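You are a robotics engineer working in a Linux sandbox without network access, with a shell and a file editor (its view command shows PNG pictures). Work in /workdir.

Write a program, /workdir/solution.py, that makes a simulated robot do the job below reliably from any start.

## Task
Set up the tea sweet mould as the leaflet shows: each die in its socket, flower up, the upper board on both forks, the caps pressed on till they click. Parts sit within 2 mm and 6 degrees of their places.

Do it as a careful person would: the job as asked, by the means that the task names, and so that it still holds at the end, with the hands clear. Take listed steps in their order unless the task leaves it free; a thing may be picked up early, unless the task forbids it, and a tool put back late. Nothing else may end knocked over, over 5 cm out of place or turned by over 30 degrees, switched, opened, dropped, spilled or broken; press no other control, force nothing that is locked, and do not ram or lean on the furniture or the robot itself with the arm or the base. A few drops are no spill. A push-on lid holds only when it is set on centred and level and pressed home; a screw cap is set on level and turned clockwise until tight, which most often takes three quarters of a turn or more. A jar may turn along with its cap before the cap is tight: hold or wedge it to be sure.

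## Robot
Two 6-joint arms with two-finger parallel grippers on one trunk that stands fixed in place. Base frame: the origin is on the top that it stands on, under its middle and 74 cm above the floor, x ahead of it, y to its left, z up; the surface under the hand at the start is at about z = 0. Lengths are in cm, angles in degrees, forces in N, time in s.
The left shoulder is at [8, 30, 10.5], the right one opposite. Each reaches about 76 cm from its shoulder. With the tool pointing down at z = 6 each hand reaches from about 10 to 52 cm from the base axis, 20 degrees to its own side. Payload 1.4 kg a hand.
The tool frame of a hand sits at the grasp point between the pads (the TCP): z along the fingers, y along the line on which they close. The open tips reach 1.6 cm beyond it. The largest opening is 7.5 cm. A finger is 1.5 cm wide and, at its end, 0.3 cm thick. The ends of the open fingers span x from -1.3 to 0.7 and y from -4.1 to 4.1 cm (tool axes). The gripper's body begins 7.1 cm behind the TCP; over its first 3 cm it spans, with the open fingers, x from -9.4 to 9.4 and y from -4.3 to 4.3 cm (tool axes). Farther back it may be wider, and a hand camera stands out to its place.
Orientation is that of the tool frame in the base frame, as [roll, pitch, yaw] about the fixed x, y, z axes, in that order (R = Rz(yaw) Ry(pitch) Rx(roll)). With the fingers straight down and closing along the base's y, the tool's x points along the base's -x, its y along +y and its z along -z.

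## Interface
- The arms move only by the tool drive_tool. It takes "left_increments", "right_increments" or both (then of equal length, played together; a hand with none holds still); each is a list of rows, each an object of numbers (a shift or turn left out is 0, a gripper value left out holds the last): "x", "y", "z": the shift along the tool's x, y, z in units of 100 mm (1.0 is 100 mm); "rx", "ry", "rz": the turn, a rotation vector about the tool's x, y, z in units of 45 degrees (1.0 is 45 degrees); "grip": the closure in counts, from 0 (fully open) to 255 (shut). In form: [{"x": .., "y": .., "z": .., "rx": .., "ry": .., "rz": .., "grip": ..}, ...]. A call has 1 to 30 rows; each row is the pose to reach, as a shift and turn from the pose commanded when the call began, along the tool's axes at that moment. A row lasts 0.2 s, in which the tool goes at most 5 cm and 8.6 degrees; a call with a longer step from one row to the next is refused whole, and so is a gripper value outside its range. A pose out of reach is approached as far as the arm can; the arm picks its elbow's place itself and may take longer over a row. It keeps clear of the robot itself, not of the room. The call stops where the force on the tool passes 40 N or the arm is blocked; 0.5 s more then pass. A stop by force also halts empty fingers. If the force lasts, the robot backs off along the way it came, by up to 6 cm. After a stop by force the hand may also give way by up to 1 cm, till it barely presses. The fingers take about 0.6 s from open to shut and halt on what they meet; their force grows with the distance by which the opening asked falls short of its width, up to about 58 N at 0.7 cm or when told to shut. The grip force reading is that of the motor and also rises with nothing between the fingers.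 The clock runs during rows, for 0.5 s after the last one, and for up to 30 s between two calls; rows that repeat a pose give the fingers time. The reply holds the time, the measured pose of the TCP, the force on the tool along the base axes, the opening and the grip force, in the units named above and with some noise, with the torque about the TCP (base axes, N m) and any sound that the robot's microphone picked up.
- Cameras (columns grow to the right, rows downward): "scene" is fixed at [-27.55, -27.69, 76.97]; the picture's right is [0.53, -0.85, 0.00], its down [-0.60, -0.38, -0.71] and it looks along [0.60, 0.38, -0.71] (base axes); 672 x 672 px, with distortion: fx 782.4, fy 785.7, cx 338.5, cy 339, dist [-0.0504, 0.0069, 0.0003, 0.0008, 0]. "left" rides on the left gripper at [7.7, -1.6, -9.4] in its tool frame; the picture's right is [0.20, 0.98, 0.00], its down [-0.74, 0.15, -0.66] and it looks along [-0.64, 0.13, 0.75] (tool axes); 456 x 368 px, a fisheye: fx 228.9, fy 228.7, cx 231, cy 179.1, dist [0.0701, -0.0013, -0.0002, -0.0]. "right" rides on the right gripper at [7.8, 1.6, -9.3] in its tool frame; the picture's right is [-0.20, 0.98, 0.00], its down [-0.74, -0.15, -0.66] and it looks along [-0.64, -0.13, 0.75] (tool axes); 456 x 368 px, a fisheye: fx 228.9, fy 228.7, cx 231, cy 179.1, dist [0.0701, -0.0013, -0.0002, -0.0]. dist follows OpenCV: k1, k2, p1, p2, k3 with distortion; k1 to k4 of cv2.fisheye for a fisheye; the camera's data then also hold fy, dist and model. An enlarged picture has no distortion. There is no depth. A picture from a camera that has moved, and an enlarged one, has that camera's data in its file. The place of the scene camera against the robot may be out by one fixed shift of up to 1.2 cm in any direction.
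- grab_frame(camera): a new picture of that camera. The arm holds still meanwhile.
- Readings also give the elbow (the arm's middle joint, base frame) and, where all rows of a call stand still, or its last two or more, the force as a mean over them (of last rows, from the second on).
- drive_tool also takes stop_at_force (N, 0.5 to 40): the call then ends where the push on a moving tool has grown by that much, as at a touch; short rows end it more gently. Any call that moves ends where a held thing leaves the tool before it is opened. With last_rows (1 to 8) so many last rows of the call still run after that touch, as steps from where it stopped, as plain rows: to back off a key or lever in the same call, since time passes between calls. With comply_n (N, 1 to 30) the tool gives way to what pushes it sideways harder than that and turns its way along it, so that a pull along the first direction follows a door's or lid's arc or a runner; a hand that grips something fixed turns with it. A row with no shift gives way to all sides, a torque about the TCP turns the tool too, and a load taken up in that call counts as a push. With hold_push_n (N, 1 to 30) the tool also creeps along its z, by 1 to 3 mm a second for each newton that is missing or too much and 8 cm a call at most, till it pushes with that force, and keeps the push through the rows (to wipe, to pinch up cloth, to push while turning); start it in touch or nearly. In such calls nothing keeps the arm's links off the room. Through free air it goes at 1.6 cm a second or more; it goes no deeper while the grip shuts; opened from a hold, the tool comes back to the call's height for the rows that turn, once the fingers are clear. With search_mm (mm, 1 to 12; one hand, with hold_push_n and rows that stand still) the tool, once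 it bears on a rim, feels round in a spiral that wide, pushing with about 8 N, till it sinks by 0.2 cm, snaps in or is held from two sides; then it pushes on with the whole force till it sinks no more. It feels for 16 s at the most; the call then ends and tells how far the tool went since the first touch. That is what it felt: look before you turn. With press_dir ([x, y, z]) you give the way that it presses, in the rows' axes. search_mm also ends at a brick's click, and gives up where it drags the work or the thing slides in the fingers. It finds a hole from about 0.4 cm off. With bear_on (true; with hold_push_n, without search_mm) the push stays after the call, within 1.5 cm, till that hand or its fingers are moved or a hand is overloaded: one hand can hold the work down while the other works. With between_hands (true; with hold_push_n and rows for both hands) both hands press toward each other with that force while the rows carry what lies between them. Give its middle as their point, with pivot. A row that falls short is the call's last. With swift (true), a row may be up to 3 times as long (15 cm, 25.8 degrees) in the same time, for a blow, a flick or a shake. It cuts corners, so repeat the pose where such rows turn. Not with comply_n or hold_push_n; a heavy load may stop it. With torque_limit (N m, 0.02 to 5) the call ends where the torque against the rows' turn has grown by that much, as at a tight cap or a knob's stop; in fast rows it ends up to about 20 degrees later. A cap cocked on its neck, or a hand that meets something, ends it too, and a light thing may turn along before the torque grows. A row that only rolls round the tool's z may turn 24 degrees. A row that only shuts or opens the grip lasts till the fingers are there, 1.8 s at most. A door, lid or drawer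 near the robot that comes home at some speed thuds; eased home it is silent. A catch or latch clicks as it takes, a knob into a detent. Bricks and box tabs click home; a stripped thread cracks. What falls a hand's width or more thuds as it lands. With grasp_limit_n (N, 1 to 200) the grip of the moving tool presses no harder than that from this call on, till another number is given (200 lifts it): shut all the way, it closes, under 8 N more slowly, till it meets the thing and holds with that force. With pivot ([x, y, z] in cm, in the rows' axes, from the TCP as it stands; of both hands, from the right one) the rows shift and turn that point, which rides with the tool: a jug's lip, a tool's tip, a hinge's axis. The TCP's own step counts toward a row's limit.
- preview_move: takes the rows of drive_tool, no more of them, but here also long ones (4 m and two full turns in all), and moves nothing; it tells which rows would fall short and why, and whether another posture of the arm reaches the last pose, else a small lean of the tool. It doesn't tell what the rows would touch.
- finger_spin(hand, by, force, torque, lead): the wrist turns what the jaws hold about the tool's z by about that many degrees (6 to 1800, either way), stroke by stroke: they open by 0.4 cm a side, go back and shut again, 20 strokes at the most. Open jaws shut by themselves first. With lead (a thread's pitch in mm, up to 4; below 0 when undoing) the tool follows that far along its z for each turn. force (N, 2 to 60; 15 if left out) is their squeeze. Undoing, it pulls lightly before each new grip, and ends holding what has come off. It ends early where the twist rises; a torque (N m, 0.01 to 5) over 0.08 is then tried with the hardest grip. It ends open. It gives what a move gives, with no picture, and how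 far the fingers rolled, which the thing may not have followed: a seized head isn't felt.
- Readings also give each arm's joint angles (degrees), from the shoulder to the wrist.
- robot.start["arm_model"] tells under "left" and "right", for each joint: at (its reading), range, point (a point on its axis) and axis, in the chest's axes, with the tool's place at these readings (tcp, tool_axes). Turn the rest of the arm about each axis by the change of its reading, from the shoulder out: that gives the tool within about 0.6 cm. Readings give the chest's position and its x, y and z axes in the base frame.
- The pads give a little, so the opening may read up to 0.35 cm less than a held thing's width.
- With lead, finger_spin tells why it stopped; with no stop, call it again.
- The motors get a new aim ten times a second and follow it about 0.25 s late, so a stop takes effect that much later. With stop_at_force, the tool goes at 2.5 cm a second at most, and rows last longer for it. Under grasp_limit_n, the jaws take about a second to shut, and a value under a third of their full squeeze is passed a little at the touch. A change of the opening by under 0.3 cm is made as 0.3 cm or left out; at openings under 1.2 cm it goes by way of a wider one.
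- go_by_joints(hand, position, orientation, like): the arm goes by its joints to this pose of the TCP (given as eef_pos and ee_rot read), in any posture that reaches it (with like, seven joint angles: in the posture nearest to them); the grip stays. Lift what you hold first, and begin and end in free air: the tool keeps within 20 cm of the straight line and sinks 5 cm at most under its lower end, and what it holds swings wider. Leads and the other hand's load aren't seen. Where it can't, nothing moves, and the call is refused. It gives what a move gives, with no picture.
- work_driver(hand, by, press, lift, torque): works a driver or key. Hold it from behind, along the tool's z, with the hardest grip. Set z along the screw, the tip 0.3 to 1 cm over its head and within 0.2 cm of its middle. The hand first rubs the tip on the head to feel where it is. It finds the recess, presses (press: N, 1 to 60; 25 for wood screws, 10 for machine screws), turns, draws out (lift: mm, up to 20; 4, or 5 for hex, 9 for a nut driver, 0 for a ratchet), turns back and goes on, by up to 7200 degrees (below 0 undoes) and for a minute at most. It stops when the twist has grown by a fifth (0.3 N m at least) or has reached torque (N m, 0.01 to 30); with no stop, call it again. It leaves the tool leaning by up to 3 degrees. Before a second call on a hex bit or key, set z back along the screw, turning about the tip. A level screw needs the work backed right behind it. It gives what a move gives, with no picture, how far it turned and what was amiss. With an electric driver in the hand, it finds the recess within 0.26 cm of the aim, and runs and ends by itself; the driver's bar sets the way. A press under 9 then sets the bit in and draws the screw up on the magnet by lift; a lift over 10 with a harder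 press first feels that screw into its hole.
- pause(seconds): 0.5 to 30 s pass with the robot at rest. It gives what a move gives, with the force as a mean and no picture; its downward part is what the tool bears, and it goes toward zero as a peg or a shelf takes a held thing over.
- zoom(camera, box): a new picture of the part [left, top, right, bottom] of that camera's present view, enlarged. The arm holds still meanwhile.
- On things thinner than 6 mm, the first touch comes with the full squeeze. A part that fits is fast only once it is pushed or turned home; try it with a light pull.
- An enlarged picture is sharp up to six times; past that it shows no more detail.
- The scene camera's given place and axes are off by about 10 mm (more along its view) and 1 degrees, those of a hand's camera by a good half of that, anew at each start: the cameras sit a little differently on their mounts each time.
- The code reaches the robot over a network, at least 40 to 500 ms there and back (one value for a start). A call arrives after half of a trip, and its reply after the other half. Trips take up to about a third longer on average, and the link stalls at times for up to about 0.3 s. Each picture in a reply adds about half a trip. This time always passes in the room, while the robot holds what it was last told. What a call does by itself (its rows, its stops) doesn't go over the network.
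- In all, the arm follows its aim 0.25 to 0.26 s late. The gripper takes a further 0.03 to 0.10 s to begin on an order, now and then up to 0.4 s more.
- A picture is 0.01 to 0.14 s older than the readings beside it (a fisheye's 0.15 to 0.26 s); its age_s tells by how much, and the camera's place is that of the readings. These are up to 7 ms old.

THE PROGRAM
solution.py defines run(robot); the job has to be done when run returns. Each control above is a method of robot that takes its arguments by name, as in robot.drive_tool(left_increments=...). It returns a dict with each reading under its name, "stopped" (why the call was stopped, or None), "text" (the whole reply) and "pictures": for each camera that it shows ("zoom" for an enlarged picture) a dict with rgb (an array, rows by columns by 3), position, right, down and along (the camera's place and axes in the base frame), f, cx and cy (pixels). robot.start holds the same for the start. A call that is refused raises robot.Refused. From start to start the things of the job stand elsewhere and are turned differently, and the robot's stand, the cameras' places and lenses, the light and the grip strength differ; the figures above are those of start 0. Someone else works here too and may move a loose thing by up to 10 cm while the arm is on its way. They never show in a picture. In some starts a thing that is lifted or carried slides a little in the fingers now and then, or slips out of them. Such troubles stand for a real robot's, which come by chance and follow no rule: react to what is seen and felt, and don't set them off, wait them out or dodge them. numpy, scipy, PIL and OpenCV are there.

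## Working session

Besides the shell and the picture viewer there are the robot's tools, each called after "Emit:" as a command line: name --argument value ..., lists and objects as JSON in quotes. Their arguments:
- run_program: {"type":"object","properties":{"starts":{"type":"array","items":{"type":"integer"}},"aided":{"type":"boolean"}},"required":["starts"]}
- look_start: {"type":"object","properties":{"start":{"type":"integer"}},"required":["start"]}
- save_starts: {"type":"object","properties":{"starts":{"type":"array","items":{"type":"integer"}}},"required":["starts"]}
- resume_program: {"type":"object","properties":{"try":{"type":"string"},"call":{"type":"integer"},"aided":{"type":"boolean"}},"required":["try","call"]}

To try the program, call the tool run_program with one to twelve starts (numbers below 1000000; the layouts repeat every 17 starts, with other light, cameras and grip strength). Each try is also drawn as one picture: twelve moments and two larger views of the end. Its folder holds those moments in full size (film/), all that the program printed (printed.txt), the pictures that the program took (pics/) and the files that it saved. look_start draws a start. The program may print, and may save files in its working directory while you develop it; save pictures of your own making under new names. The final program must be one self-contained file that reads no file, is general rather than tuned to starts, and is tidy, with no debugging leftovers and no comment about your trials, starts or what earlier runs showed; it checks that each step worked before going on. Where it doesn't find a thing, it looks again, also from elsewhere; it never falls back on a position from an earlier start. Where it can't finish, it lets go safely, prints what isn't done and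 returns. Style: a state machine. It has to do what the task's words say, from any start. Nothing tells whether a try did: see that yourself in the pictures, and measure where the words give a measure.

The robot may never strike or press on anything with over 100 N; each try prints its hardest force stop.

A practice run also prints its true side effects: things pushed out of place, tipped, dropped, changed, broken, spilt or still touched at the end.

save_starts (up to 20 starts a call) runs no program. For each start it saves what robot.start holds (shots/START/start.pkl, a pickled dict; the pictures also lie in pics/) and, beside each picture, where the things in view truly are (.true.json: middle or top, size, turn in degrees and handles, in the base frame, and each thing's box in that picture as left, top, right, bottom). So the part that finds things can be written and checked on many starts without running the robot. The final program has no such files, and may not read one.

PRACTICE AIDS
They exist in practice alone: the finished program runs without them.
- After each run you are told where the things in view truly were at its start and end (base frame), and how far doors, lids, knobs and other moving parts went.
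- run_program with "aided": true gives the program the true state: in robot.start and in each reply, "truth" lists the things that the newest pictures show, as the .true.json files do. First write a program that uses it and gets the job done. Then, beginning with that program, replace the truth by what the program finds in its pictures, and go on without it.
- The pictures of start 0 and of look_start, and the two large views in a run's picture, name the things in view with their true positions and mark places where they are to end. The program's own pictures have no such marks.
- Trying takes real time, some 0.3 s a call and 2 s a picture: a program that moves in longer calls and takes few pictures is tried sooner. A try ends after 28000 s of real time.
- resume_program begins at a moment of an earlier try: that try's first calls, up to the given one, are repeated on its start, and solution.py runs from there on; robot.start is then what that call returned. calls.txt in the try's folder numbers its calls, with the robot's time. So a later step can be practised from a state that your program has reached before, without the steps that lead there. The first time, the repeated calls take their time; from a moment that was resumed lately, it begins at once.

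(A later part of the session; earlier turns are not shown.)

Emit:
run_program --starts '[0,3,5,9,12]' --aided true

```text
start 0: the program ran to its end; ended at 11 s after 21 calls; force stops 0; side effects: none; picture: runs/004_start0/film.png
truly, at the start (base frame, cm): lower die board middle [36.4, 7.1, 4.3], turned -102.0 degrees; square sweet die middle [51.2, 18.8, 2.0], turned 46.0 degrees; oval sweet die middle [31.9, 42.2, 2.0], turned -160.0 degrees; hexagonal sweet die middle [48.1, 42.9, 2.0], turned -21.0 degrees; diamond sweet die middle [46.9, 10.8, 2.0], turned 26.0 degrees; upper cup board middle [19.7, 16.1, 1.2], turned 61.0 degrees; spacer fork middle [16.2, -25.1, 0.8], turned -48.0 degrees; spacer fork middle [13.9, -11.3, 0.8], turned 168.0 degrees; red post cap middle [29.0, -18.8, 1.1], turned 150.0 degrees; red post cap middle [25.1, -7.0, 1.1], turned -135.0 degrees; sweet mould leaflet middle [64.8, 2.7, 13.3], turned -106.0 degrees
truly, at the end (base frame, cm): lower die board middle [36.4, 7.1, 4.3], turned -102.0 degrees; round sweet die middle [17.2, 38.3, 2.0], turned -32.0 degrees; square sweet die middle [51.2, 18.8, 2.0], turned 46.0 degrees; oval sweet die middle [31.9, 42.2, 2.0], turned -160.0 degrees; hexagonal sweet die middle [48.1, 42.9, 2.0], turned -21.0 degrees; diamond sweet die middle [46.9, 10.8, 2.0], turned 26.0 degrees; upper cup board middle [19.7, 16.1, 1.2], turned 61.0 degrees; spacer fork middle [16.2, -25.1, 0.8], turned -48.0 degrees; spacer fork middle [13.9, -11.3, 0.8], turned 168.0 degrees; red post cap middle [29.0, -18.8, 1.1], turned 150.0 degrees; red post cap middle [25.1, -7.0, 1.1], turned -135.0 degrees; sweet mould leaflet middle [64.8, 2.7, 13.3], turned -106.0 degrees
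contact_force: [0.4, 0.1, -0.1]
right_moment: [0.02, 0.01, -0.04]
right_finger_gap: 7.49
right_grasp_force: 0.0
right_joint angles: [0.4, 25.9, 0.0, 73.8, 81.9, 89.7, 0.3]
right_elbow: [19.5, -29.88, 34.29]
left joints allow a turn about the tool's z of: [120.0, -120.0]
chest position: [-0.0, 0.01, 10.5]
chest axes: [[1.0, 0.0, 0.0], [0.0, 1.0, 0.0], [0.0, 0.0, 1.0]] ['stopped', 'text', 'time', 'left_eef_pos', 'left_ee_rot', 'left_contact_force', 'left_moment', 'left_finger_gap', 'left_grasp_force', 'left_joint angles', 'left_elbow', 'left hand out of reach, approached as far as the arm can', 'right_eef_pos', 'right_ee_rot', 'right_contact_force', 'right_moment', 'right_finger_gap', 'right_grasp_force', 'right_joint angles', 'right_elbow', "left joints allow a turn about the tool's z of", 'chest position', 'chest axes', 'truth', 'pictures'] []
left hand would fall short: row 1, 2 (row 1: joint 4 at its end (1 is at the shoulder); short by 10.0 cm and 0.0 degrees; no clear posture reaches the last pose from here)
time: 9.0
left_eef_pos: [39.47, 29.71, 15.08]
left_ee_rot: [-179.8, -0.6, 179.9]
left_contact_force: [1.1, -0.3, 1.1]
left_mean force: [-0.03, -0.5, 0.3]
left_moment: [0.02, 0.01, 0.03]
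left_finger_gap: 7.49
left_grasp_force: 0.0
left_joint angles: [0.4, 25.4, 0.0, 67.7, 87.6, 89.8, 0.2]
left_elbow: [19.29, 29.92, 34.4]
right_eef_pos: [39.62, -29.61, 12.15]
right_ee_rot: [179.7, -1.6, -179.9]
right_contact_force: [0.6, 0.1, -0.2]
right_mean force: [-0.34, 0.16, -0.2]
right_moment: [0.01, 0.0, -0.01]
right_finger_gap: 7.49
right_grasp_force: 0.0
right_joint angles: [0.4, 25.9, 0.0, 73.8, 81.9, 89.7, 0.3]
right_elbow: [19.5, -29.88, 34.29]
chest position: [-0.0, 0.01, 10.5]
chest axes: [[1.0, 0.0, 0.0], [0.0, 1.0, 0.0], [0.0, 0.0, 1.0]]
time: 10.2
left_eef_pos: [30.03, 29.93, 15.02]
left_ee_rot: [-179.9, -0.4, 179.9]
left_contact_force: [2.3, -0.8, 1.2]
left_moment: [-0.02, 0.06, 0.02]
left_finger_gap: 7.49
left_grasp_force: 0.0
left_joint angles: [0.2, 3.1, 0.0, 95.7, 81.5, 89.9, 0.1]
left_elbow: [9.4, 30.0, 36.91]
right_eef_pos: [39.62, -29.61, 12.15]
right_ee_rot: [179.7, -1.6, -179.9]
right_contact_force: [-0.2, 0.2, -0.2]
right_moment: [0.03, -0.07, 0.0]
right_finger_gap: 7.49
right_grasp_force: 0.0
right_joint angles: [0.4, 25.9, 0.0, 73.8, 81.9, 89.7, 0.3]
right_elbow: [19.5, -29.88, 34.29]
chest position: [-0.0, 0.01, 10.5]
chest axes: [[1.0, 0.0, 0.0], [0.0, 1.0, 0.0], [0.0, 0.0, 1.0]]
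taken ['stopped', 'text', 'taken', 'truth', 'pictures']

start 3: the program ran to its end; ended at 16 s after 22 calls; force stops 0; side effects: none; picture: runs/004_start3/film.png
truly, at the start (base frame, cm): lower die board middle [39.3, -3.4, 4.3], turned -87.0 degrees; round sweet die middle [30.8, 9.6, 2.0], turned 167.0 degrees; square sweet die middle [49.4, 15.3, 2.0], turned 165.0 degrees; oval sweet die middle [51.0, -2.5, 2.0], turned 13.0 degrees; hexagonal sweet die middle [57.7, 17.7, 2.0], turned -178.0 degrees; diamond sweet die middle [21.4, 17.1, 2.0], turned 162.0 degrees; upper cup board middle [15.4, -4.8, 1.2], turned -82.0 degrees; spacer fork middle [47.1, -29.7, 0.8], turned -77.0 degrees; spacer fork middle [34.1, -33.5, 0.8], turned 35.0 degrees; red post cap middle [27.9, -1.8, 1.1], turned -73.0 degrees; red post cap middle [29.6, -15.1, 1.1], turned 54.0 degrees; sweet mould leaflet middle [65.5, -9.0, 13.3], turned -91.0 degrees
truly, at the end (base frame, cm): lower die board middle [39.3, -3.4, 4.3], turned -87.0 degrees; round sweet die middle [30.8, 9.6, 2.0], turned 167.0 degrees; square sweet die middle [49.4, 15.3, 2.0], turned 165.0 degrees; oval sweet die middle [51.0, -2.5, 2.0], turned 13.0 degrees; hexagonal sweet die middle [57.7, 17.7, 2.0], turned -178.0 degrees; diamond sweet die middle [21.4, 17.1, 2.0], turned 162.0 degrees; upper cup board middle [15.4, -4.8, 1.2], turned -82.0 degrees; spacer fork middle [47.1, -29.7, 0.8], turned -77.0 degrees; spacer fork middle [34.1, -33.5, 0.8], turned 35.0 degrees; red post cap middle [27.9, -1.8, 1.1], turned -73.0 degrees; red post cap middle [29.6, -15.1, 1.1], turned 54.0 degrees; sweet mould leaflet middle [65.5, -9.0, 13.3], turned -91.0 degrees
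tact_force: [-0.2, 0.5, -0.7]
right_moment: [0.0, 0.0, -0.01]
right_finger_gap: 7.5
right_grasp_force: 0.0
right_joint angles: [0.5, 25.8, 0.0, 73.7, 82.4, 89.7, 0.4]
right_elbow: [19.52, -29.91, 34.3]
left joints allow a turn about the tool's z of: [120.0, -120.0]
chest position: [-0.02, 0.01, 10.48]
chest axes: [[1.0, 0.0, 0.0], [0.0, 1.0, 0.0], [0.0, 0.0, 1.0]] ['stopped', 'text', 'time', 'left_eef_pos', 'left_ee_rot', 'left_contact_force', 'left_moment', 'left_finger_gap', 'left_grasp_force', 'left_joint angles', 'left_elbow', 'left hand out of reach, approached as far as the arm can', 'right_eef_pos', 'right_ee_rot', 'right_contact_force', 'right_moment', 'right_finger_gap', 'right_grasp_force', 'right_joint angles', 'right_elbow', "left joints allow a turn about the tool's z of", 'chest position', 'chest axes', 'truth', 'pictures'] []
left hand would fall short: row 1, 2 (row 1: joint 4 at its end (1 is at the shoulder); short by 9.9 cm and 0.0 degrees; no clear posture reaches the last pose from here)
time: 13.8
left_eef_pos: [39.6, 29.68, 15.1]
left_ee_rot: [-179.7, -0.3, -180.0]
left_contact_force: [-2.5, -0.2, -1.8]
left_mean force: [-1.82, 0.16, -0.96]
left_moment: [-0.01, -0.02, 0.01]
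left_finger_gap: 7.5
left_grasp_force: 0.0
left_joint angles: [0.4, 25.5, 0.0, 67.3, 87.5, 89.7, 0.4]
left_elbow: [19.4, 29.91, 34.29]
right_eef_pos: [39.44, -29.62, 12.26]
right_ee_rot: [179.7, -1.9, -179.9]
right_contact_force: [0.8, -0.3, -0.1]
right_mean force: [0.14, -0.03, 0.0]
right_moment: [-0.02, -0.02, 0.01]
right_finger_gap: 7.5
right_grasp_force: 0.0
right_joint angles: [0.5, 25.8, 0.0, 73.7, 82.4, 89.7, 0.4]
right_elbow: [19.52, -29.91, 34.3]
chest position: [-0.02, 0.01, 10.48]
chest axes: [[1.0, 0.0, 0.0], [0.0, 1.0, 0.0], [0.0, 0.0, 1.0]]
time: 15.2
left_eef_pos: [30.18, 29.9, 14.95]
left_ee_rot: [-179.9, 0.0, -179.9]
left_contact_force: [3.9, 0.7, 1.0]
left_moment: [0.03, 0.03, 0.0]
left_finger_gap: 7.5
left_grasp_force: 0.1
left_joint angles: [0.2, 3.1, 0.0, 95.9, 81.0, 89.9, 0.2]
left_elbow: [9.39, 30.01, 36.9]
right_eef_pos: [39.44, -29.59, 12.27]
right_ee_rot: [179.7, -1.9, -179.9]
right_contact_force: [0.8, 0.9, -0.1]
right_moment: [0.01, 0.02, 0.02]
right_finger_gap: 7.5
right_grasp_force: 0.0
right_joint angles: [0.5, 25.8, 0.0, 73.7, 82.4, 89.7, 0.4]
right_elbow: [19.52, -29.91, 34.3]
chest position: [-0.02, 0.01, 10.48]
chest axes: [[1.0, 0.0, 0.0], [0.0, 1.0, 0.0], [0.0, 0.0, 1.0]]
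taken ['stopped', 'text', 'taken', 'truth', 'pictures']

start 5: the program ran to its end; ended at 8 s after 22 calls; force stops 0; side effects: none; picture: runs/004_start5/film.png
truly, at the start (base frame, cm): lower die board middle [39.3, 5.1, 4.3], turned -84.0 degrees; round sweet die middle [56.3, 40.2, 2.0], turned -41.0 degrees; square sweet die middle [29.4, 48.6, 2.0], turned -42.0 degrees; oval sweet die middle [40.1, 39.6, 2.0], turned -57.0 degrees; hexagonal sweet die middle [32.1, 41.0, 2.0], turned -97.0 degrees; diamond sweet die middle [30.0, 32.4, 2.0], turned -13.0 degrees; upper cup board middle [26.6, 10.5, 1.2], turned -101.0 degrees; spacer fork middle [14.5, -20.4, 0.8], turned -34.0 degrees; spacer fork middle [23.1, -23.7, 0.8], turned 46.0 degrees; red post cap middle [24.5, -11.5, 1.1], turned -139.0 degrees; red post cap middle [33.0, -18.3, 1.1], turned 3.0 degrees; sweet mould leaflet middle [63.5, 5.9, 13.3], turned -101.0 degrees
truly, at the end (base frame, cm): lower die board middle [39.3, 5.1, 4.3], turned -84.0 degrees; round sweet die middle [56.3, 40.2, 2.0], turned -41.0 degrees; square sweet die middle [29.4, 48.6, 2.0], turned -42.0 degrees; oval sweet die middle [40.1, 39.6, 2.0], turned -57.0 degrees; hexagonal sweet die middle [32.1, 41.0, 2.0], turned -97.0 degrees; diamond sweet die middle [30.0, 32.4, 2.0], turned -13.0 degrees; upper cup board middle [26.6, 10.5, 1.2], turned -101.0 degrees; spacer fork middle [14.5, -20.4, 0.8], turned -34.0 degrees; spacer fork middle [23.1, -23.7, 0.8], turned 46.0 degrees; red post cap middle [24.5, -11.5, 1.1], turned -139.0 degrees; red post cap middle [33.0, -18.3, 1.1], turned 3.0 degrees; sweet mould leaflet middle [63.5, 5.9, 13.3], turned -101.0 degrees
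t_ee_rot: [179.6, -1.3, -179.9]
right_contact_force: [0.0, -0.3, -0.6]
right_moment: [-0.03, -0.01, 0.0]
right_finger_gap: 7.5
right_grasp_force: 0.2
right_joint angles: [0.5, 25.9, 0.0, 73.8, 81.5, 89.6, 0.4]
right_elbow: [19.59, -29.9, 34.19]
left joints allow a turn about the tool's z of: [70.0, -180.0]
chest position: [-0.01, -0.01, 10.49]
chest axes: [[1.0, 0.0, 0.0], [0.0, 1.0, 0.0], [0.0, 0.0, 1.0]] ['stopped', 'text', 'time', 'left_eef_pos', 'left_ee_rot', 'left_contact_force', 'left_moment', 'left_finger_gap', 'left_grasp_force', 'left_joint angles', 'left_elbow', 'right_eef_pos', 'right_ee_rot', 'right_contact_force', 'right_moment', 'right_finger_gap', 'right_grasp_force', 'right_joint angles', 'right_elbow', "left joints allow a turn about the tool's z of", 'chest position', 'chest axes', 'truth', 'pictures'] []
left hand would fall short: row 1, 2 (row 1: joint 4 at its end (1 is at the shoulder); short by 7.5 cm and 0.0 degrees; no clear posture reaches the last pose from here)
time: 6.6
left_eef_pos: [20.66, 51.79, 15.24]
left_ee_rot: [179.7, -0.4, 179.9]
left_contact_force: [-0.6, -1.0, -0.6]
left_mean force: [-0.43, -0.72, -1.08]
left_moment: [0.04, 0.01, 0.01]
left_finger_gap: 7.5
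left_grasp_force: 0.1
left_joint angles: [-48.5, 4.0, 0.0, 94.4, 81.7, 90.5, -48.6]
left_elbow: [8.49, 32.91, 36.81]
right_eef_pos: [39.76, -29.58, 12.07]
right_ee_rot: [179.6, -1.3, -179.9]
right_contact_force: [-0.9, -0.6, -0.4]
right_mean force: [-0.01, 0.07, -0.03]
right_moment: [0.0, -0.05, 0.0]
right_finger_gap: 7.5
right_grasp_force: 0.0
right_joint angles: [0.5, 25.9, 0.0, 73.8, 81.5, 89.6, 0.4]
right_elbow: [19.59, -29.9, 34.19]
chest position: [-0.01, -0.01, 10.49]
chest axes: [[1.0, 0.0, 0.0], [0.0, 1.0, 0.0], [0.0, 0.0, 1.0]]
time: 8.0
left_eef_pos: [30.28, 30.06, 14.89]
left_ee_rot: [-179.9, 0.3, 179.9]
left_contact_force: [0.4, 1.1, -0.4]
left_moment: [-0.02, -0.05, -0.02]
left_finger_gap: 7.5
left_grasp_force: 0.1
left_joint angles: [-0.2, 3.1, 0.0, 96.0, 80.7, 89.9, -0.3]
left_elbow: [9.39, 29.99, 36.89]
right_eef_pos: [39.75, -29.6, 12.07]
right_ee_rot: [179.7, -1.3, -179.9]
right_contact_force: [0.0, 0.4, 0.0]
right_moment: [-0.02, 0.01, -0.02]
right_finger_gap: 7.5
right_grasp_force: 0.0
right_joint angles: [0.5, 25.9, 0.0, 73.8, 81.5, 89.6, 0.4]
right_elbow: [19.5, -29.89, 34.19]
chest position: [-0.01, -0.01, 10.49]
chest axes: [[1.0, -0.0001, 0.0], [0.0001, 1.0, 0.0], [0.0, 0.0, 1.0]]
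taken ['stopped', 'text', 'taken', 'truth', 'pictures']

start 9: the program ran to its end; ended at 7 s after 22 calls; force stops 0; side effects: none; picture: runs/004_start9/film.png
truly, at the start (base frame, cm): lower die board middle [38.4, -0.6, 4.3], turned 129.0 degrees; round sweet die middle [20.0, 4.0, 2.0], turned -174.0 degrees; square sweet die middle [21.0, 14.0, 2.0], turned -14.0 degrees; oval sweet die middle [10.5, -1.3, 2.0], turned 53.0 degrees; hexagonal sweet die middle [6.0, -9.9, 2.0], turned 35.0 degrees; diamond sweet die middle [26.0, 21.3, 2.0], turned 50.0 degrees; upper cup board middle [30.7, -18.7, 1.2], turned 152.0 degrees; spacer fork middle [33.2, -47.7, 0.8], turned 121.0 degrees; spacer fork middle [54.8, -19.2, 0.8], turned 1.0 degrees; red post cap middle [62.3, -36.9, 1.1], turned -157.0 degrees; red post cap middle [47.6, -39.6, 1.1], turned -152.0 degrees; sweet mould leaflet middle [54.5, 15.4, 13.3], turned -44.0 degrees
truly, at the end (base frame, cm): lower die board middle [38.4, -0.6, 4.3], turned 129.0 degrees; round sweet die middle [20.0, 4.0, 2.0], turned -174.0 degrees; square sweet die middle [21.0, 14.0, 2.0], turned -14.0 degrees; oval sweet die middle [10.5, -1.3, 2.0], turned 53.0 degrees; hexagonal sweet die middle [6.0, -9.9, 2.0], turned 35.0 degrees; diamond sweet die middle [26.0, 21.3, 2.0], turned 50.0 degrees; upper cup board middle [30.7, -18.7, 1.2], turned 152.0 degrees; spacer fork middle [33.2, -47.7, 0.8], turned 121.0 degrees; spacer fork middle [54.8, -19.2, 0.8], turned 1.0 degrees; red post cap middle [62.3, -36.9, 1.1], turned -157.0 degrees; red post cap middle [47.6, -39.6, 1.1], turned -152.0 degrees; sweet mould leaflet middle [54.5, 15.4, 13.3], turned -44.0 degrees
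.89, 12.18]
right_ee_rot: [-179.8, 0.2, 180.0]
right_contact_force: [0.5, -0.2, 0.0]
right_moment: [0.02, -0.01, 0.01]
right_finger_gap: 7.5
right_grasp_force: 0.1
right_joint angles: [-49.0, 3.7, 0.0, 101.5, 74.5, 90.0, -49.0]
right_elbow: [8.39, -32.8, 36.79]
left joints allow a turn about the tool's z of: [0.0, 0.0]
chest position: [-0.0, -0.01, 10.51]
chest axes: [[1.0, 0.0, 0.0], [0.0, 1.0, 0.0], [0.0, 0.0, 1.0]] ['stopped', 'text', 'time', 'left_eef_pos', 'left_ee_rot', 'left_contact_force', 'left_moment', 'left_finger_gap', 'left_grasp_force', 'left_joint angles', 'left_elbow', 'right_eef_pos', 'right_ee_rot', 'right_contact_force', 'right_moment', 'right_finger_gap', 'right_grasp_force', 'right_joint angles', 'right_elbow', "left joints allow a turn about the tool's z of", 'chest position', 'chest axes', 'truth', 'pictures'] []
left hand would fall short: row 1, 2 (row 1: joint 4 at its end (1 is at the shoulder); short by 10.2 cm and 0.0 degrees; no clear posture reaches the last pose from here)
time: 5.5
left_eef_pos: [30.39, 29.79, 17.46]
left_ee_rot: [-180.0, -0.5, -180.0]
left_contact_force: [-1.7, -0.6, -1.1]
left_mean force: [-1.24, -0.27, -1.1]
left_moment: [0.02, 0.01, 0.02]
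left_finger_gap: 7.5
left_grasp_force: 0.0
left_joint angles: [0.4, 4.7, 0.0, 88.5, 87.3, 90.0, 0.5]
left_elbow: [10.21, 30.0, 36.77]
right_eef_pos: [20.66, -51.89, 12.18]
right_ee_rot: [-179.8, 0.2, 180.0]
right_contact_force: [0.1, -0.2, -0.9]
right_mean force: [-0.03, -0.07, -0.11]
right_moment: [0.0, 0.04, 0.01]
right_finger_gap: 7.5
right_grasp_force: 0.1
right_joint angles: [-49.0, 3.7, 0.0, 101.5, 74.5, 90.0, -49.0]
right_elbow: [8.39, -32.8, 36.79]
chest position: [-0.0, -0.01, 10.51]
chest axes: [[1.0, 0.0, 0.0], [0.0, 1.0, 0.0], [0.0, 0.0, 1.0]]
time: 6.4
left_eef_pos: [30.08, 29.87, 15.06]
left_ee_rot: [180.0, -0.2, -179.9]
left_contact_force: [1.5, -1.2, 1.5]
left_moment: [0.0, 0.06, 0.0]
left_finger_gap: 7.5
left_grasp_force: 0.0
left_joint angles: [0.3, 3.1, 0.0, 95.6, 81.5, 90.0, 0.3]
left_elbow: [9.41, 30.01, 36.91]
right_eef_pos: [20.66, -51.89, 12.18]
right_ee_rot: [-179.8, 0.2, 180.0]
right_contact_force: [-0.7, 0.0, -0.2]
right_moment: [0.02, 0.01, 0.02]
right_finger_gap: 7.5
right_grasp_force: 0.0
right_joint angles: [-49.0, 3.7, 0.0, 101.5, 74.5, 90.0, -49.0]
right_elbow: [8.39, -32.8, 36.79]
chest position: [-0.0, -0.01, 10.51]
chest axes: [[1.0, 0.0, 0.0], [0.0, 1.0, 0.0], [0.0, 0.0, 1.0]]
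taken ['stopped', 'text', 'taken', 'truth', 'pictures']

start 12: the program ran to its end; ended at 7 s after 22 calls; force stops 0; side effects: none; picture: runs/004_start12/film.png
truly, at the start (base frame, cm): lower die board middle [40.1, 22.5, 4.3], turned -82.0 degrees; round sweet die middle [13.8, 41.2, 2.0], turned 172.0 degrees; square sweet die middle [9.4, 16.6, 2.0], turned 75.0 degrees; oval sweet die middle [36.3, 44.7, 2.0], turned -24.0 degrees; hexagonal sweet die middle [25.7, 42.3, 2.0], turned 67.0 degrees; diamond sweet die middle [16.2, 22.9, 2.0], turned -75.0 degrees; upper cup board middle [27.5, 20.7, 1.2], turned -93.0 degrees; spacer fork middle [40.0, -22.4, 0.8], turned 102.0 degrees; spacer fork middle [16.4, 0.6, 0.8], turned 70.0 degrees; red post cap middle [27.2, -10.8, 1.1], turned 171.0 degrees; red post cap middle [14.6, -18.4, 1.1], turned 38.0 degrees
truly, at the end (base frame, cm): lower die board middle [40.1, 22.5, 4.3], turned -82.0 degrees; round sweet die middle [13.8, 41.2, 2.0], turned 172.0 degrees; square sweet die middle [9.4, 16.6, 2.0], turned 75.0 degrees; oval sweet die middle [36.3, 44.7, 2.0], turned -24.0 degrees; hexagonal sweet die middle [25.7, 42.3, 2.0], turned 67.0 degrees; diamond sweet die middle [16.2, 22.9, 2.0], turned -75.0 degrees; upper cup board middle [27.5, 20.7, 1.2], turned -93.0 degrees; spacer fork middle [40.0, -22.4, 0.8], turned 102.0 degrees; spacer fork middle [16.4, 0.6, 0.8], turned 70.0 degrees; red post cap middle [27.2, -10.8, 1.1], turned 171.0 degrees; red post cap middle [14.6, -18.4, 1.1], turned 38.0 degrees; sweet mould leaflet middle [60.0, 18.0, 13.3], turned -89.0 degrees
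43]
right_ee_rot: [179.7, -1.1, 180.0]
right_contact_force: [-0.5, 0.2, 0.3]
right_moment: [-0.03, -0.05, 0.0]
right_finger_gap: 7.51
right_grasp_force: 0.0
right_joint angles: [0.4, 25.5, 0.0, 73.5, 82.0, 89.7, 0.4]
right_elbow: [19.4, -29.9, 34.28]
left joints allow a turn about the tool's z of: [50.0, -30.0]
chest position: [0.02, -0.01, 10.5]
chest axes: [[1.0, 0.0, 0.0], [0.0, 1.0, 0.0], [0.0, 0.0, 1.0]] ['stopped', 'text', 'time', 'left_eef_pos', 'left_ee_rot', 'left_contact_force', 'left_moment', 'left_finger_gap', 'left_grasp_force', 'left_joint angles', 'left_elbow', 'right_eef_pos', 'right_ee_rot', 'right_contact_force', 'right_moment', 'right_finger_gap', 'right_grasp_force', 'right_joint angles', 'right_elbow', "left joints allow a turn about the tool's z of", 'chest position', 'chest axes', 'truth', 'pictures'] []
left hand would fall short: row 1, 2 (row 1: joint 4 at its end (1 is at the shoulder); short by 9.3 cm and 0.0 degrees; no clear posture reaches the last pose from here)
time: 5.0
left_eef_pos: [18.97, 62.87, 15.6]
left_ee_rot: [179.0, -0.1, -179.9]
left_contact_force: [-1.2, -0.8, -1.7]
left_mean force: [-0.58, -1.5, -0.99]
left_moment: [0.0, -0.03, -0.01]
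left_finger_gap: 7.51
left_grasp_force: 0.1
left_joint angles: [-61.9, 22.4, 0.0, 70.6, 86.2, 90.6, -61.8]
left_elbow: [11.69, 40.61, 34.87]
right_eef_pos: [39.68, -29.62, 12.43]
right_ee_rot: [179.7, -1.1, 180.0]
right_contact_force: [-0.1, 0.5, -0.5]
right_mean force: [-0.07, -0.16, -0.24]
right_moment: [-0.01, 0.01, 0.03]
right_finger_gap: 7.51
right_grasp_force: 0.0
right_joint angles: [0.4, 25.5, 0.0, 73.5, 82.0, 89.7, 0.4]
right_elbow: [19.4, -29.9, 34.28]
chest position: [0.02, -0.01, 10.5]
chest axes: [[1.0, 0.0, 0.0], [0.0, 1.0, 0.0], [0.0, 0.0, 1.0]]
time: 6.6
left_eef_pos: [30.23, 29.96, 14.98]
left_ee_rot: [-179.6, 0.2, -179.8]
left_contact_force: [0.3, 0.7, 0.3]
left_moment: [-0.06, 0.0, -0.04]
left_finger_gap: 7.51
left_grasp_force: 0.1
left_joint angles: [-0.2, 3.1, 0.0, 95.7, 81.0, 89.6, 0.0]
left_elbow: [9.39, 29.99, 36.91]
right_eef_pos: [39.68, -29.62, 12.43]
right_ee_rot: [179.7, -1.1, 180.0]
right_contact_force: [-0.5, 0.7, 0.1]
right_moment: [0.02, 0.02, 0.01]
right_finger_gap: 7.51
right_grasp_force: 0.0
right_joint angles: [0.4, 25.5, 0.0, 73.5, 82.0, 89.7, 0.4]
right_elbow: [19.4, -29.9, 34.28]
chest position: [0.02, -0.01, 10.5]
chest axes: [[1.0, -0.0001, 0.0], [0.0001, 1.0, 0.0], [0.0, 0.0, 1.0]]
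taken ['stopped', 'text', 'taken', 'truth', 'pictures']
```

```bash
cd /workdir; cat > dev/meas0.py <<'EOF'
import json, numpy as np, cv2
from scipy.optimize import least_squares
from scipy.spatial.transform import Rotation as Rot
np.set_printoptions(precision=3,suppress=True,linewidth=160)
D='runs/003_start13/pics/'
def cam(n): return json.load(open(D+f'{n:03d}_zoom.json'))
def nrm(n,u,v):
    c=cam(n); return np.array([(u-c['cx'])/c['f'],(v-c['cy'])/c['f']])
c=cam(9); Rc=np.array([c['right'],c['down'],c['along']]); pc=np.array(c['position'])
def pose(x,y,yaw): return Rot.from_euler('z',yaw,degrees=True).as_matrix(),np.array([x,y,0])
def solve(obs,R0,t0,x0):
    def res(x):
        R=Rot.from_rotvec(x[:3]).as_matrix()@Rc@R0; t=Rc@(t0-pc)+x[3:6]
        o=[]
        for n,u,v,f in obs:
            X=R@np.array(f(x[6:]))+t; o+=list((X[:2]/X[2]-nrm(n,u,v))*4000)
        return np.r_[o,x[:3]*30]
    s=least_squares(res,np.r_[np.zeros(6),x0]); print(s.x,np.abs(s.fun).max())
    x=s.x
    return Rot.from_rotvec(x[:3]).as_matrix()@Rc@R0, Rc@(t0-pc)+x[3:6]
def bp(R,t,n,u,v,z):
    d=R.T@np.r_[nrm(n,u,v),1]; o=-R.T@t
    return o+d*(z-o[2])/d[2]
R0,t0=pose(40.6,8.8,-94)
obs=[(9,154,115,lambda p:(-17.8,3.6,p[0])),(9,51,326,lambda p:(-17.8,-3.6,p[0])),(9,73,385,lambda p:(-17.8,-3.6,0)),
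     (11,573,329,lambda p:(17.8,3.6,p[0])),(11,495,559,lambda p:(17.8,-3.6,p[0])),(11,483,607,lambda p:(17.8,-3.6,0))]
R,t=solve(obs,R0,t0,[3])
for h in (3.0,):
  for name,n,pts in [('sq',10,[(115,242),(211,271),(175,362),(74,329)]),('hex',10,[(459,347),(521,367),(533,431),(484,468),(421,449),(406,387)]),('dia',11,[(273,279),(306,370),(220,421),(187,330)]),('round',9,[(310,308),(437,300),(380,250),(365,362)]),('oval',10,[(332,290),(278,418),(253,372),(359,335)]),('rail',9,[(80,296),(213,339),(224,315),(141,167),(274,210),(284,186)]),('label',10,[(175,453),(348,507)])]:
    print(name,[bp(R,t,n,u,v,h)[:2] for u,v in pts])
print('post top',bp(R,t,9,191,161,8.7),bp(R,t,11,428,320,8.7), [bp(R,t,9,196,183,z) for z in (7,7.4,7.6)])
R0,t0=pose(19.2,3.2,-59)
obs=[(12,78,261,lambda p:(-16,2.8,2.4)),(12,123,468,lambda p:(-16,-2.8,2.4)),(12,140,487,lambda p:(-16,-2.8,0)),
     (14,487,139,lambda p:(16,2.8,2.4)),(14,552,335,lambda p:(16,-2.8,2.4)),(14,545,359,lambda p:(16,-2.8,0))]
R,t=solve(obs,R0,t0,[])
for name,n,pts in [('sq',13,[(72,324),(176,296),(203,398),(97,426)]),('hex',13,[(449,213),(516,198),(566,244),(550,312),(482,328),(431,281)]),('dia',14,[(261,223),(344,282),(307,375),(225,315)]),('round',12,[(280,310),(412,285),(335,234),(360,361)]),('oval',13,[(300,239),(336,384),(267,320),(370,300)]),('hole',12,[(138,350),(192,340)]),('hole',14,[(431,258),(483,246)])]:
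    print(name,[bp(R,t,n,u,v,2.4)[:2] for u,v in pts])
R0,t0=pose(24.2,-27.8,134)
obs=[(19,389,177,lambda p:(-3.1,-1.7,1.6)),(19,468,294,lambda p:(-3.1,1.7,1.6)),(19,181,293,lambda p:(3.1,-1.7,1.6)),(19,255,417,lambda p:(3.1,1.7,1.6))]
R,t=solve(obs,R0,t0,[])
print([bp(R,t,19,u,v,1.6)[:2] for u,v in [(411,212),(339,254),(369,302),(444,260)]])
EOF
python3 dev/meas0.py; ls runs/004_start0
```

```text
[-0.008 -0.007  0.002 -0.859  0.409 -0.154  3.428] 1.1161789027923086
sq [array([-6.334,  1.694]), array([-3.492,  1.744]), array([-3.415, -1.235]), array([-6.406, -1.224])]
hex [array([3.788, 1.841]), array([5.601, 1.836]), array([6.555, 0.098]), array([ 5.666, -1.411]), array([ 3.857, -1.45 ]), array([2.83 , 0.189])]
dia [array([9.563, 2.488]), array([11.284,  0.171]), array([ 9.572, -2.063]), array([7.844, 0.221])]
round [array([-11.406,  -0.437]), array([-8.163,  0.997]), array([-10.261,   1.936]), array([-9.321, -1.493])]
oval [array([-0.122,  2.322]), array([-0.146, -1.885]), array([-1.287, -0.798]), array([1.064, 1.259])]
rail [array([-17.598,  -2.256]), array([-13.573,  -2.253]), array([-13.579,  -1.452]), array([-17.639,   2.134]), array([-13.558,   2.119]), array([-13.591,   2.933])]
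label [array([-2.417, -3.827]), array([ 2.583, -3.76 ])]
post top [-14.231  -0.071   8.7  ] [14.322 -0.128  8.7  ] [array([-14.476,   0.196,   7.   ]), array([-14.327,  -0.002,   7.4  ]), array([-14.252,  -0.102,   7.6  ])]
[ 0.003  0.01  -0.003 -0.641  0.465  0.017] 1.6673602209335836
sq [array([-6.15 ,  1.378]), array([-3.397,  1.381]), array([-3.375, -1.418]), array([-6.152, -1.4  ])]
hex [array([3.958, 1.636]), array([5.74 , 1.559]), array([6.652, 0.016]), array([ 5.762, -1.619]), array([ 3.967, -1.558]), array([ 3.032, -0.001])]
dia [array([9.611, 2.136]), array([11.235,  0.014]), array([ 9.602, -2.121]), array([ 8.015, -0.011])]
round [array([-11.293,   0.129]), array([-7.89 , -0.141]), array([-9.499,  1.705]), array([-9.612, -1.717])]
oval [array([0.06 , 1.998]), array([-0.014, -1.976]), array([-1.296,  0.132]), array([ 1.389, -0.067])]
hole [array([-15.008,   0.084]), array([-13.626,  -0.032])]
hole [array([13.598,  0.029]), array([14.997, -0.024])]
[ 0.023 -0.011  0.    -0.284  0.414  1.479] 1.458658679528435
[array([-3.054, -0.695]), array([-0.899, -0.666]), array([-0.878,  0.685]), array([-3.089,  0.696])]
calls.txt
film
film.png
pics
printed.txt
solution.py
zooms.pkl
```

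```bash
cd /workdir; cat > dev/meas1.py <<'EOF'
import pickle, numpy as np, cv2
from scipy.optimize import least_squares
from scipy.spatial.transform import Rotation as Rot
from scipy.ndimage import map_coordinates, gaussian_filter
np.set_printoptions(precision=3,suppress=True,linewidth=160)
def prism_edges(poly,z0,z1):
    poly=np.array(poly,float); n=len(poly); E=[]
    N=[np.r_[(poly[(i+1)%n]-poly[i])[::-1]*[1,-1],0] for i in range(n)]
    for i in range(n):
        a,b=poly[i],poly[(i+1)%n]
        E.append((np.r_[a,z1],np.r_[b,z1],N[i],np.array([0,0,1.])))
        E.append((np.r_[a,z0],np.r_[b,z0],N[i],np.array([0,0,-1.])))
        E.append((np.r_[a,z0],np.r_[a,z1],N[i],N[i-1]))
    return E
def rect(a,b): return [(-a,-b),(a,-b),(a,b),(-a,b)]
def proj(p,X): return np.c_[p['cx']+p['f']*X[:,0]/X[:,2],p['cy']+p['f']*X[:,1]/X[:,2]]
def feat(p,kind):
    im=gaussian_filter(p['rgb'].astype(float),(0.8,0.8,0))
    if kind=='red': return np.log((im[...,0]+6)/(0.5*(im[...,1]+im[...,2])+6))
    return np.log((im[...,1]+6)/(im[...,2]+6))
def coarse(pics,F,R,t,poly,z0,z1,thr):
    # image shift by silhouette correlation
    V=np.array([np.r_[q,z] for q in poly for z in (z0,z1)])@R.T+t
    tot=0
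    for p,f in zip(pics,F):
        m=np.zeros((672+480,672+480),np.uint8)
        cv2.fillConvexPoly(m,cv2.convexHull((proj(p,V)+240).astype(np.int32)),1)
        s=cv2.resize(((f>thr)*2.-1).astype(np.float32),None,fx=.25,fy=.25)
        tot=tot+cv2.matchTemplate(cv2.resize(m.astype(np.float32),None,fx=.25,fy=.25),s,cv2.TM_CCORR)
    j,i=np.unravel_index(tot.argmax(),tot.shape)
    return t+np.array([240-4*i,240-4*j,0])*t[2]/pics[0]['f']
def fit(pics,F,R,t,edgef,par,rngs=(25,12,6,3,3),sig=None):
    par=np.array(par,float); x=np.r_[np.zeros(6),par]
    def pts(x,sel):
        E=edgef(x[6:]); RR=Rot.from_rotvec(x[:3]).as_matrix()@R
        return np.array([E[k][0]*(1-s)+E[k][1]*s for k,s in sel])@RR.T+t+x[3:6]
    for rg in rngs:
        E=edgef(x[6:]); RR=Rot.from_rotvec(x[:3]).as_matrix()@R; o=-RR.T@(t+x[3:6]); sel=[]
        for k,(a,b,n1,n2) in enumerate(E):
            if ((o-a)@n1>0)!=((o-a)@n2>0):
                n=max(2,int(np.linalg.norm(b-a)/.2)); sel+=[(k,s) for s in (np.arange(n)+.5)/n]
        X=pts(x,sel); X2=pts(x,[(k,s+1e-3) for k,s in sel]); obs=[]
        for p,f in zip(pics,F):
            u=proj(p,X); d=proj(p,X2)-u; d/=np.linalg.norm(d,axis=1)[:,None]; nn=d[:,::-1]*[1,-1]
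            ok=np.where((u>rg+2).all(1)&(u<670-rg).all(1))[0]
            ss=np.arange(-rg,rg+.1,.25)
            g=u[ok,None]+nn[ok,None]*ss[None,:,None]
            pr=sum(map_coordinates(f,(g+d[ok,None]*w)[...,::-1].reshape(-1,2).T,order=1) for w in (-2,-1,0,1,2)).reshape(len(ok),len(ss))/5
            gr=np.abs(pr[:,4:]-pr[:,:-4]); 
            if len(ok)==0: continue
            j=gr.argmax(1); good=gr.max(1)>.05
            obs.append((p,ok[good],(u[ok]+nn[ok]*ss[j+2,None])[good],nn[ok][good]))
        def res(x):
            X=pts(x,sel)
            return np.concatenate([((proj(p,X[i])-q)*n).sum(1) for p,i,q,n in obs]+[x[:3]*40,x[3:6]*.3,(x[6:]-par)*(1 if sig is None else 1/np.array(sig))])
        s=least_squares(res,x,loss='cauchy',f_scale=max(.6,rg/6)); x=s.x
    return Rot.from_rotvec(x[:3]).as_matrix()@R,t+x[3:6],x[6:],np.median(np.abs(s.fun))
def warp(pics,R,t,X):
    sh=X.shape[:2]; Xc=X.reshape(-1,3)@R.T+t; acc=np.zeros((len(Xc),3)); w=np.zeros(len(Xc))
    for p in pics:
        u=proj(p,Xc); ok=(u>1).all(1)&(u<670).all(1)
        acc[ok]+=np.stack([map_coordinates(p['rgb'][...,c].astype(float),u[ok,::-1].T,order=1) for c in range(3)],1); w+=ok
    return (acc/np.maximum(w,1)[:,None]).reshape(*sh,3)
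def init(tr,p):
    Rc=np.array([p['right'],p['down'],p['along']])
    return Rc@Rot.from_euler('z',tr['yaw'],degrees=True).as_matrix(),Rc@(np.r_[tr['centre'][:2],0]-p['position'])
if __name__=='__main__':
    out={}
    for s in (0,3,5,9,12):
        Z=pickle.load(open(f'runs/004_start{s}/zooms.pkl','rb'))
        for name,a,b,h in (('lower',17.8,3.6,3.4),('upper',16,2.8,2.4)):
            L=[(t,p) for t,p in Z if t['name'].startswith(name)]; pics=[p for _,p in L]; F=[feat(p,'red') for p in pics]
            R,t=init(L[0][0],pics[0]); t=coarse(pics,F,R,t,rect(a,b),0,h,.75)
            R,t,par,e=fit(pics,F,R,t,lambda q:prism_edges(rect(a,q[1]),0,q[0]),[h,b],sig=[1,.001])
            print(s,name,par,e); out[s,name]=(pics,R,t)
    pickle.dump(out,open('/tmp/fits.pkl','wb'))
EOF
python3 dev/meas1.py
cat > dev/meas2.py <<'EOF'
from meas1 import *
out=pickle.load(open('/tmp/fits.pkl','rb'))
rows=[]
k=60
for s in (3,12,9):
    pics,R,t=out[s,'lower']
    gx,gy=np.meshgrid(np.arange(-18*k,18*k)/k,-np.arange(-3.8*k,3.8*k)/k)
    rows.append(warp(pics,R,t,np.dstack([gx,gy,gx*0+3.4])))
im=np.clip(255*(np.vstack(rows)/150)**.7,0,255).astype(np.uint8)
cv2.imwrite('/tmp/a.png',im[...,::-1])
# posts
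cols=[]
k=100
for s in (0,5,9,12):
    pics,R,t=out[s,'lower']; o=-R.T@t
    for px in (-14.3,14.3):
        d=np.array([px,0,0])-o; d[2]=0; d/=np.linalg.norm(d); e=np.array([d[1],-d[0],0])
        gx,gz=np.meshgrid(np.arange(-1*k,1*k)/k,np.arange(9.5*k,5.5*k,-1)/k)
        im=warp(pics,R,t,gx[...,None]*e+np.dstack([gx*0+px,gx*0,gz])); im=np.clip(255*(im/200)**.7,0,255).astype(np.uint8)
        for z in (7.4,8.7): im[int((9.5-z)*k),::4]=(0,255,255)
        for x in (-.6,.6,0): im[::4,int((x+1)*k)]=(0,255,255)
        cols.append(im)
cv2.imwrite('/tmp/b.png',np.hstack(cols)[...,::-1])
EOF
PYTHONPATH=dev python3 dev/meas2.py
```

```text
0 lower [3.566 3.577] 0.010746381353270936
0 upper [2.402 2.8  ] 0.016425753234636173
3 lower [3.68  3.586] 0.07563053737487767
3 upper [2.438 2.8  ] 0.09718276331653483
5 lower [3.621 3.6  ] 0.007572492631825692
5 upper [2.367 2.8  ] 0.0016984522220645408
9 lower [3.561 3.572] 0.006538508265294936
9 upper [2.375 2.765] 0.008693379340478934
12 lower [3.564 3.572] 0.004313469879017236
12 upper [2.4 2.8] 0.3110614657689281Traceback (most recent call last):
  File "/workdir/dev/meas2.py", line 1, in <module>
    from meas1 import *
  File "/workdir/dev/meas1.py", line 1, in <module>
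    import pickle, numpy as np, cv2
ModuleNotFoundError: No module named 'cv2'
```

View /tmp/a.png

```text
The path /tmp/a.png does not exist. Please provide a valid path.
```

View /tmp/b.png

```text
The path /tmp/b.png does not exist. Please provide a valid path.
```

```bash
cd /workdir; sed -i 's/gx\*0+3.4/gx*0+3.6/' dev/meas2.py; python3 dev/meas2.py
```

```text
(no output)
```

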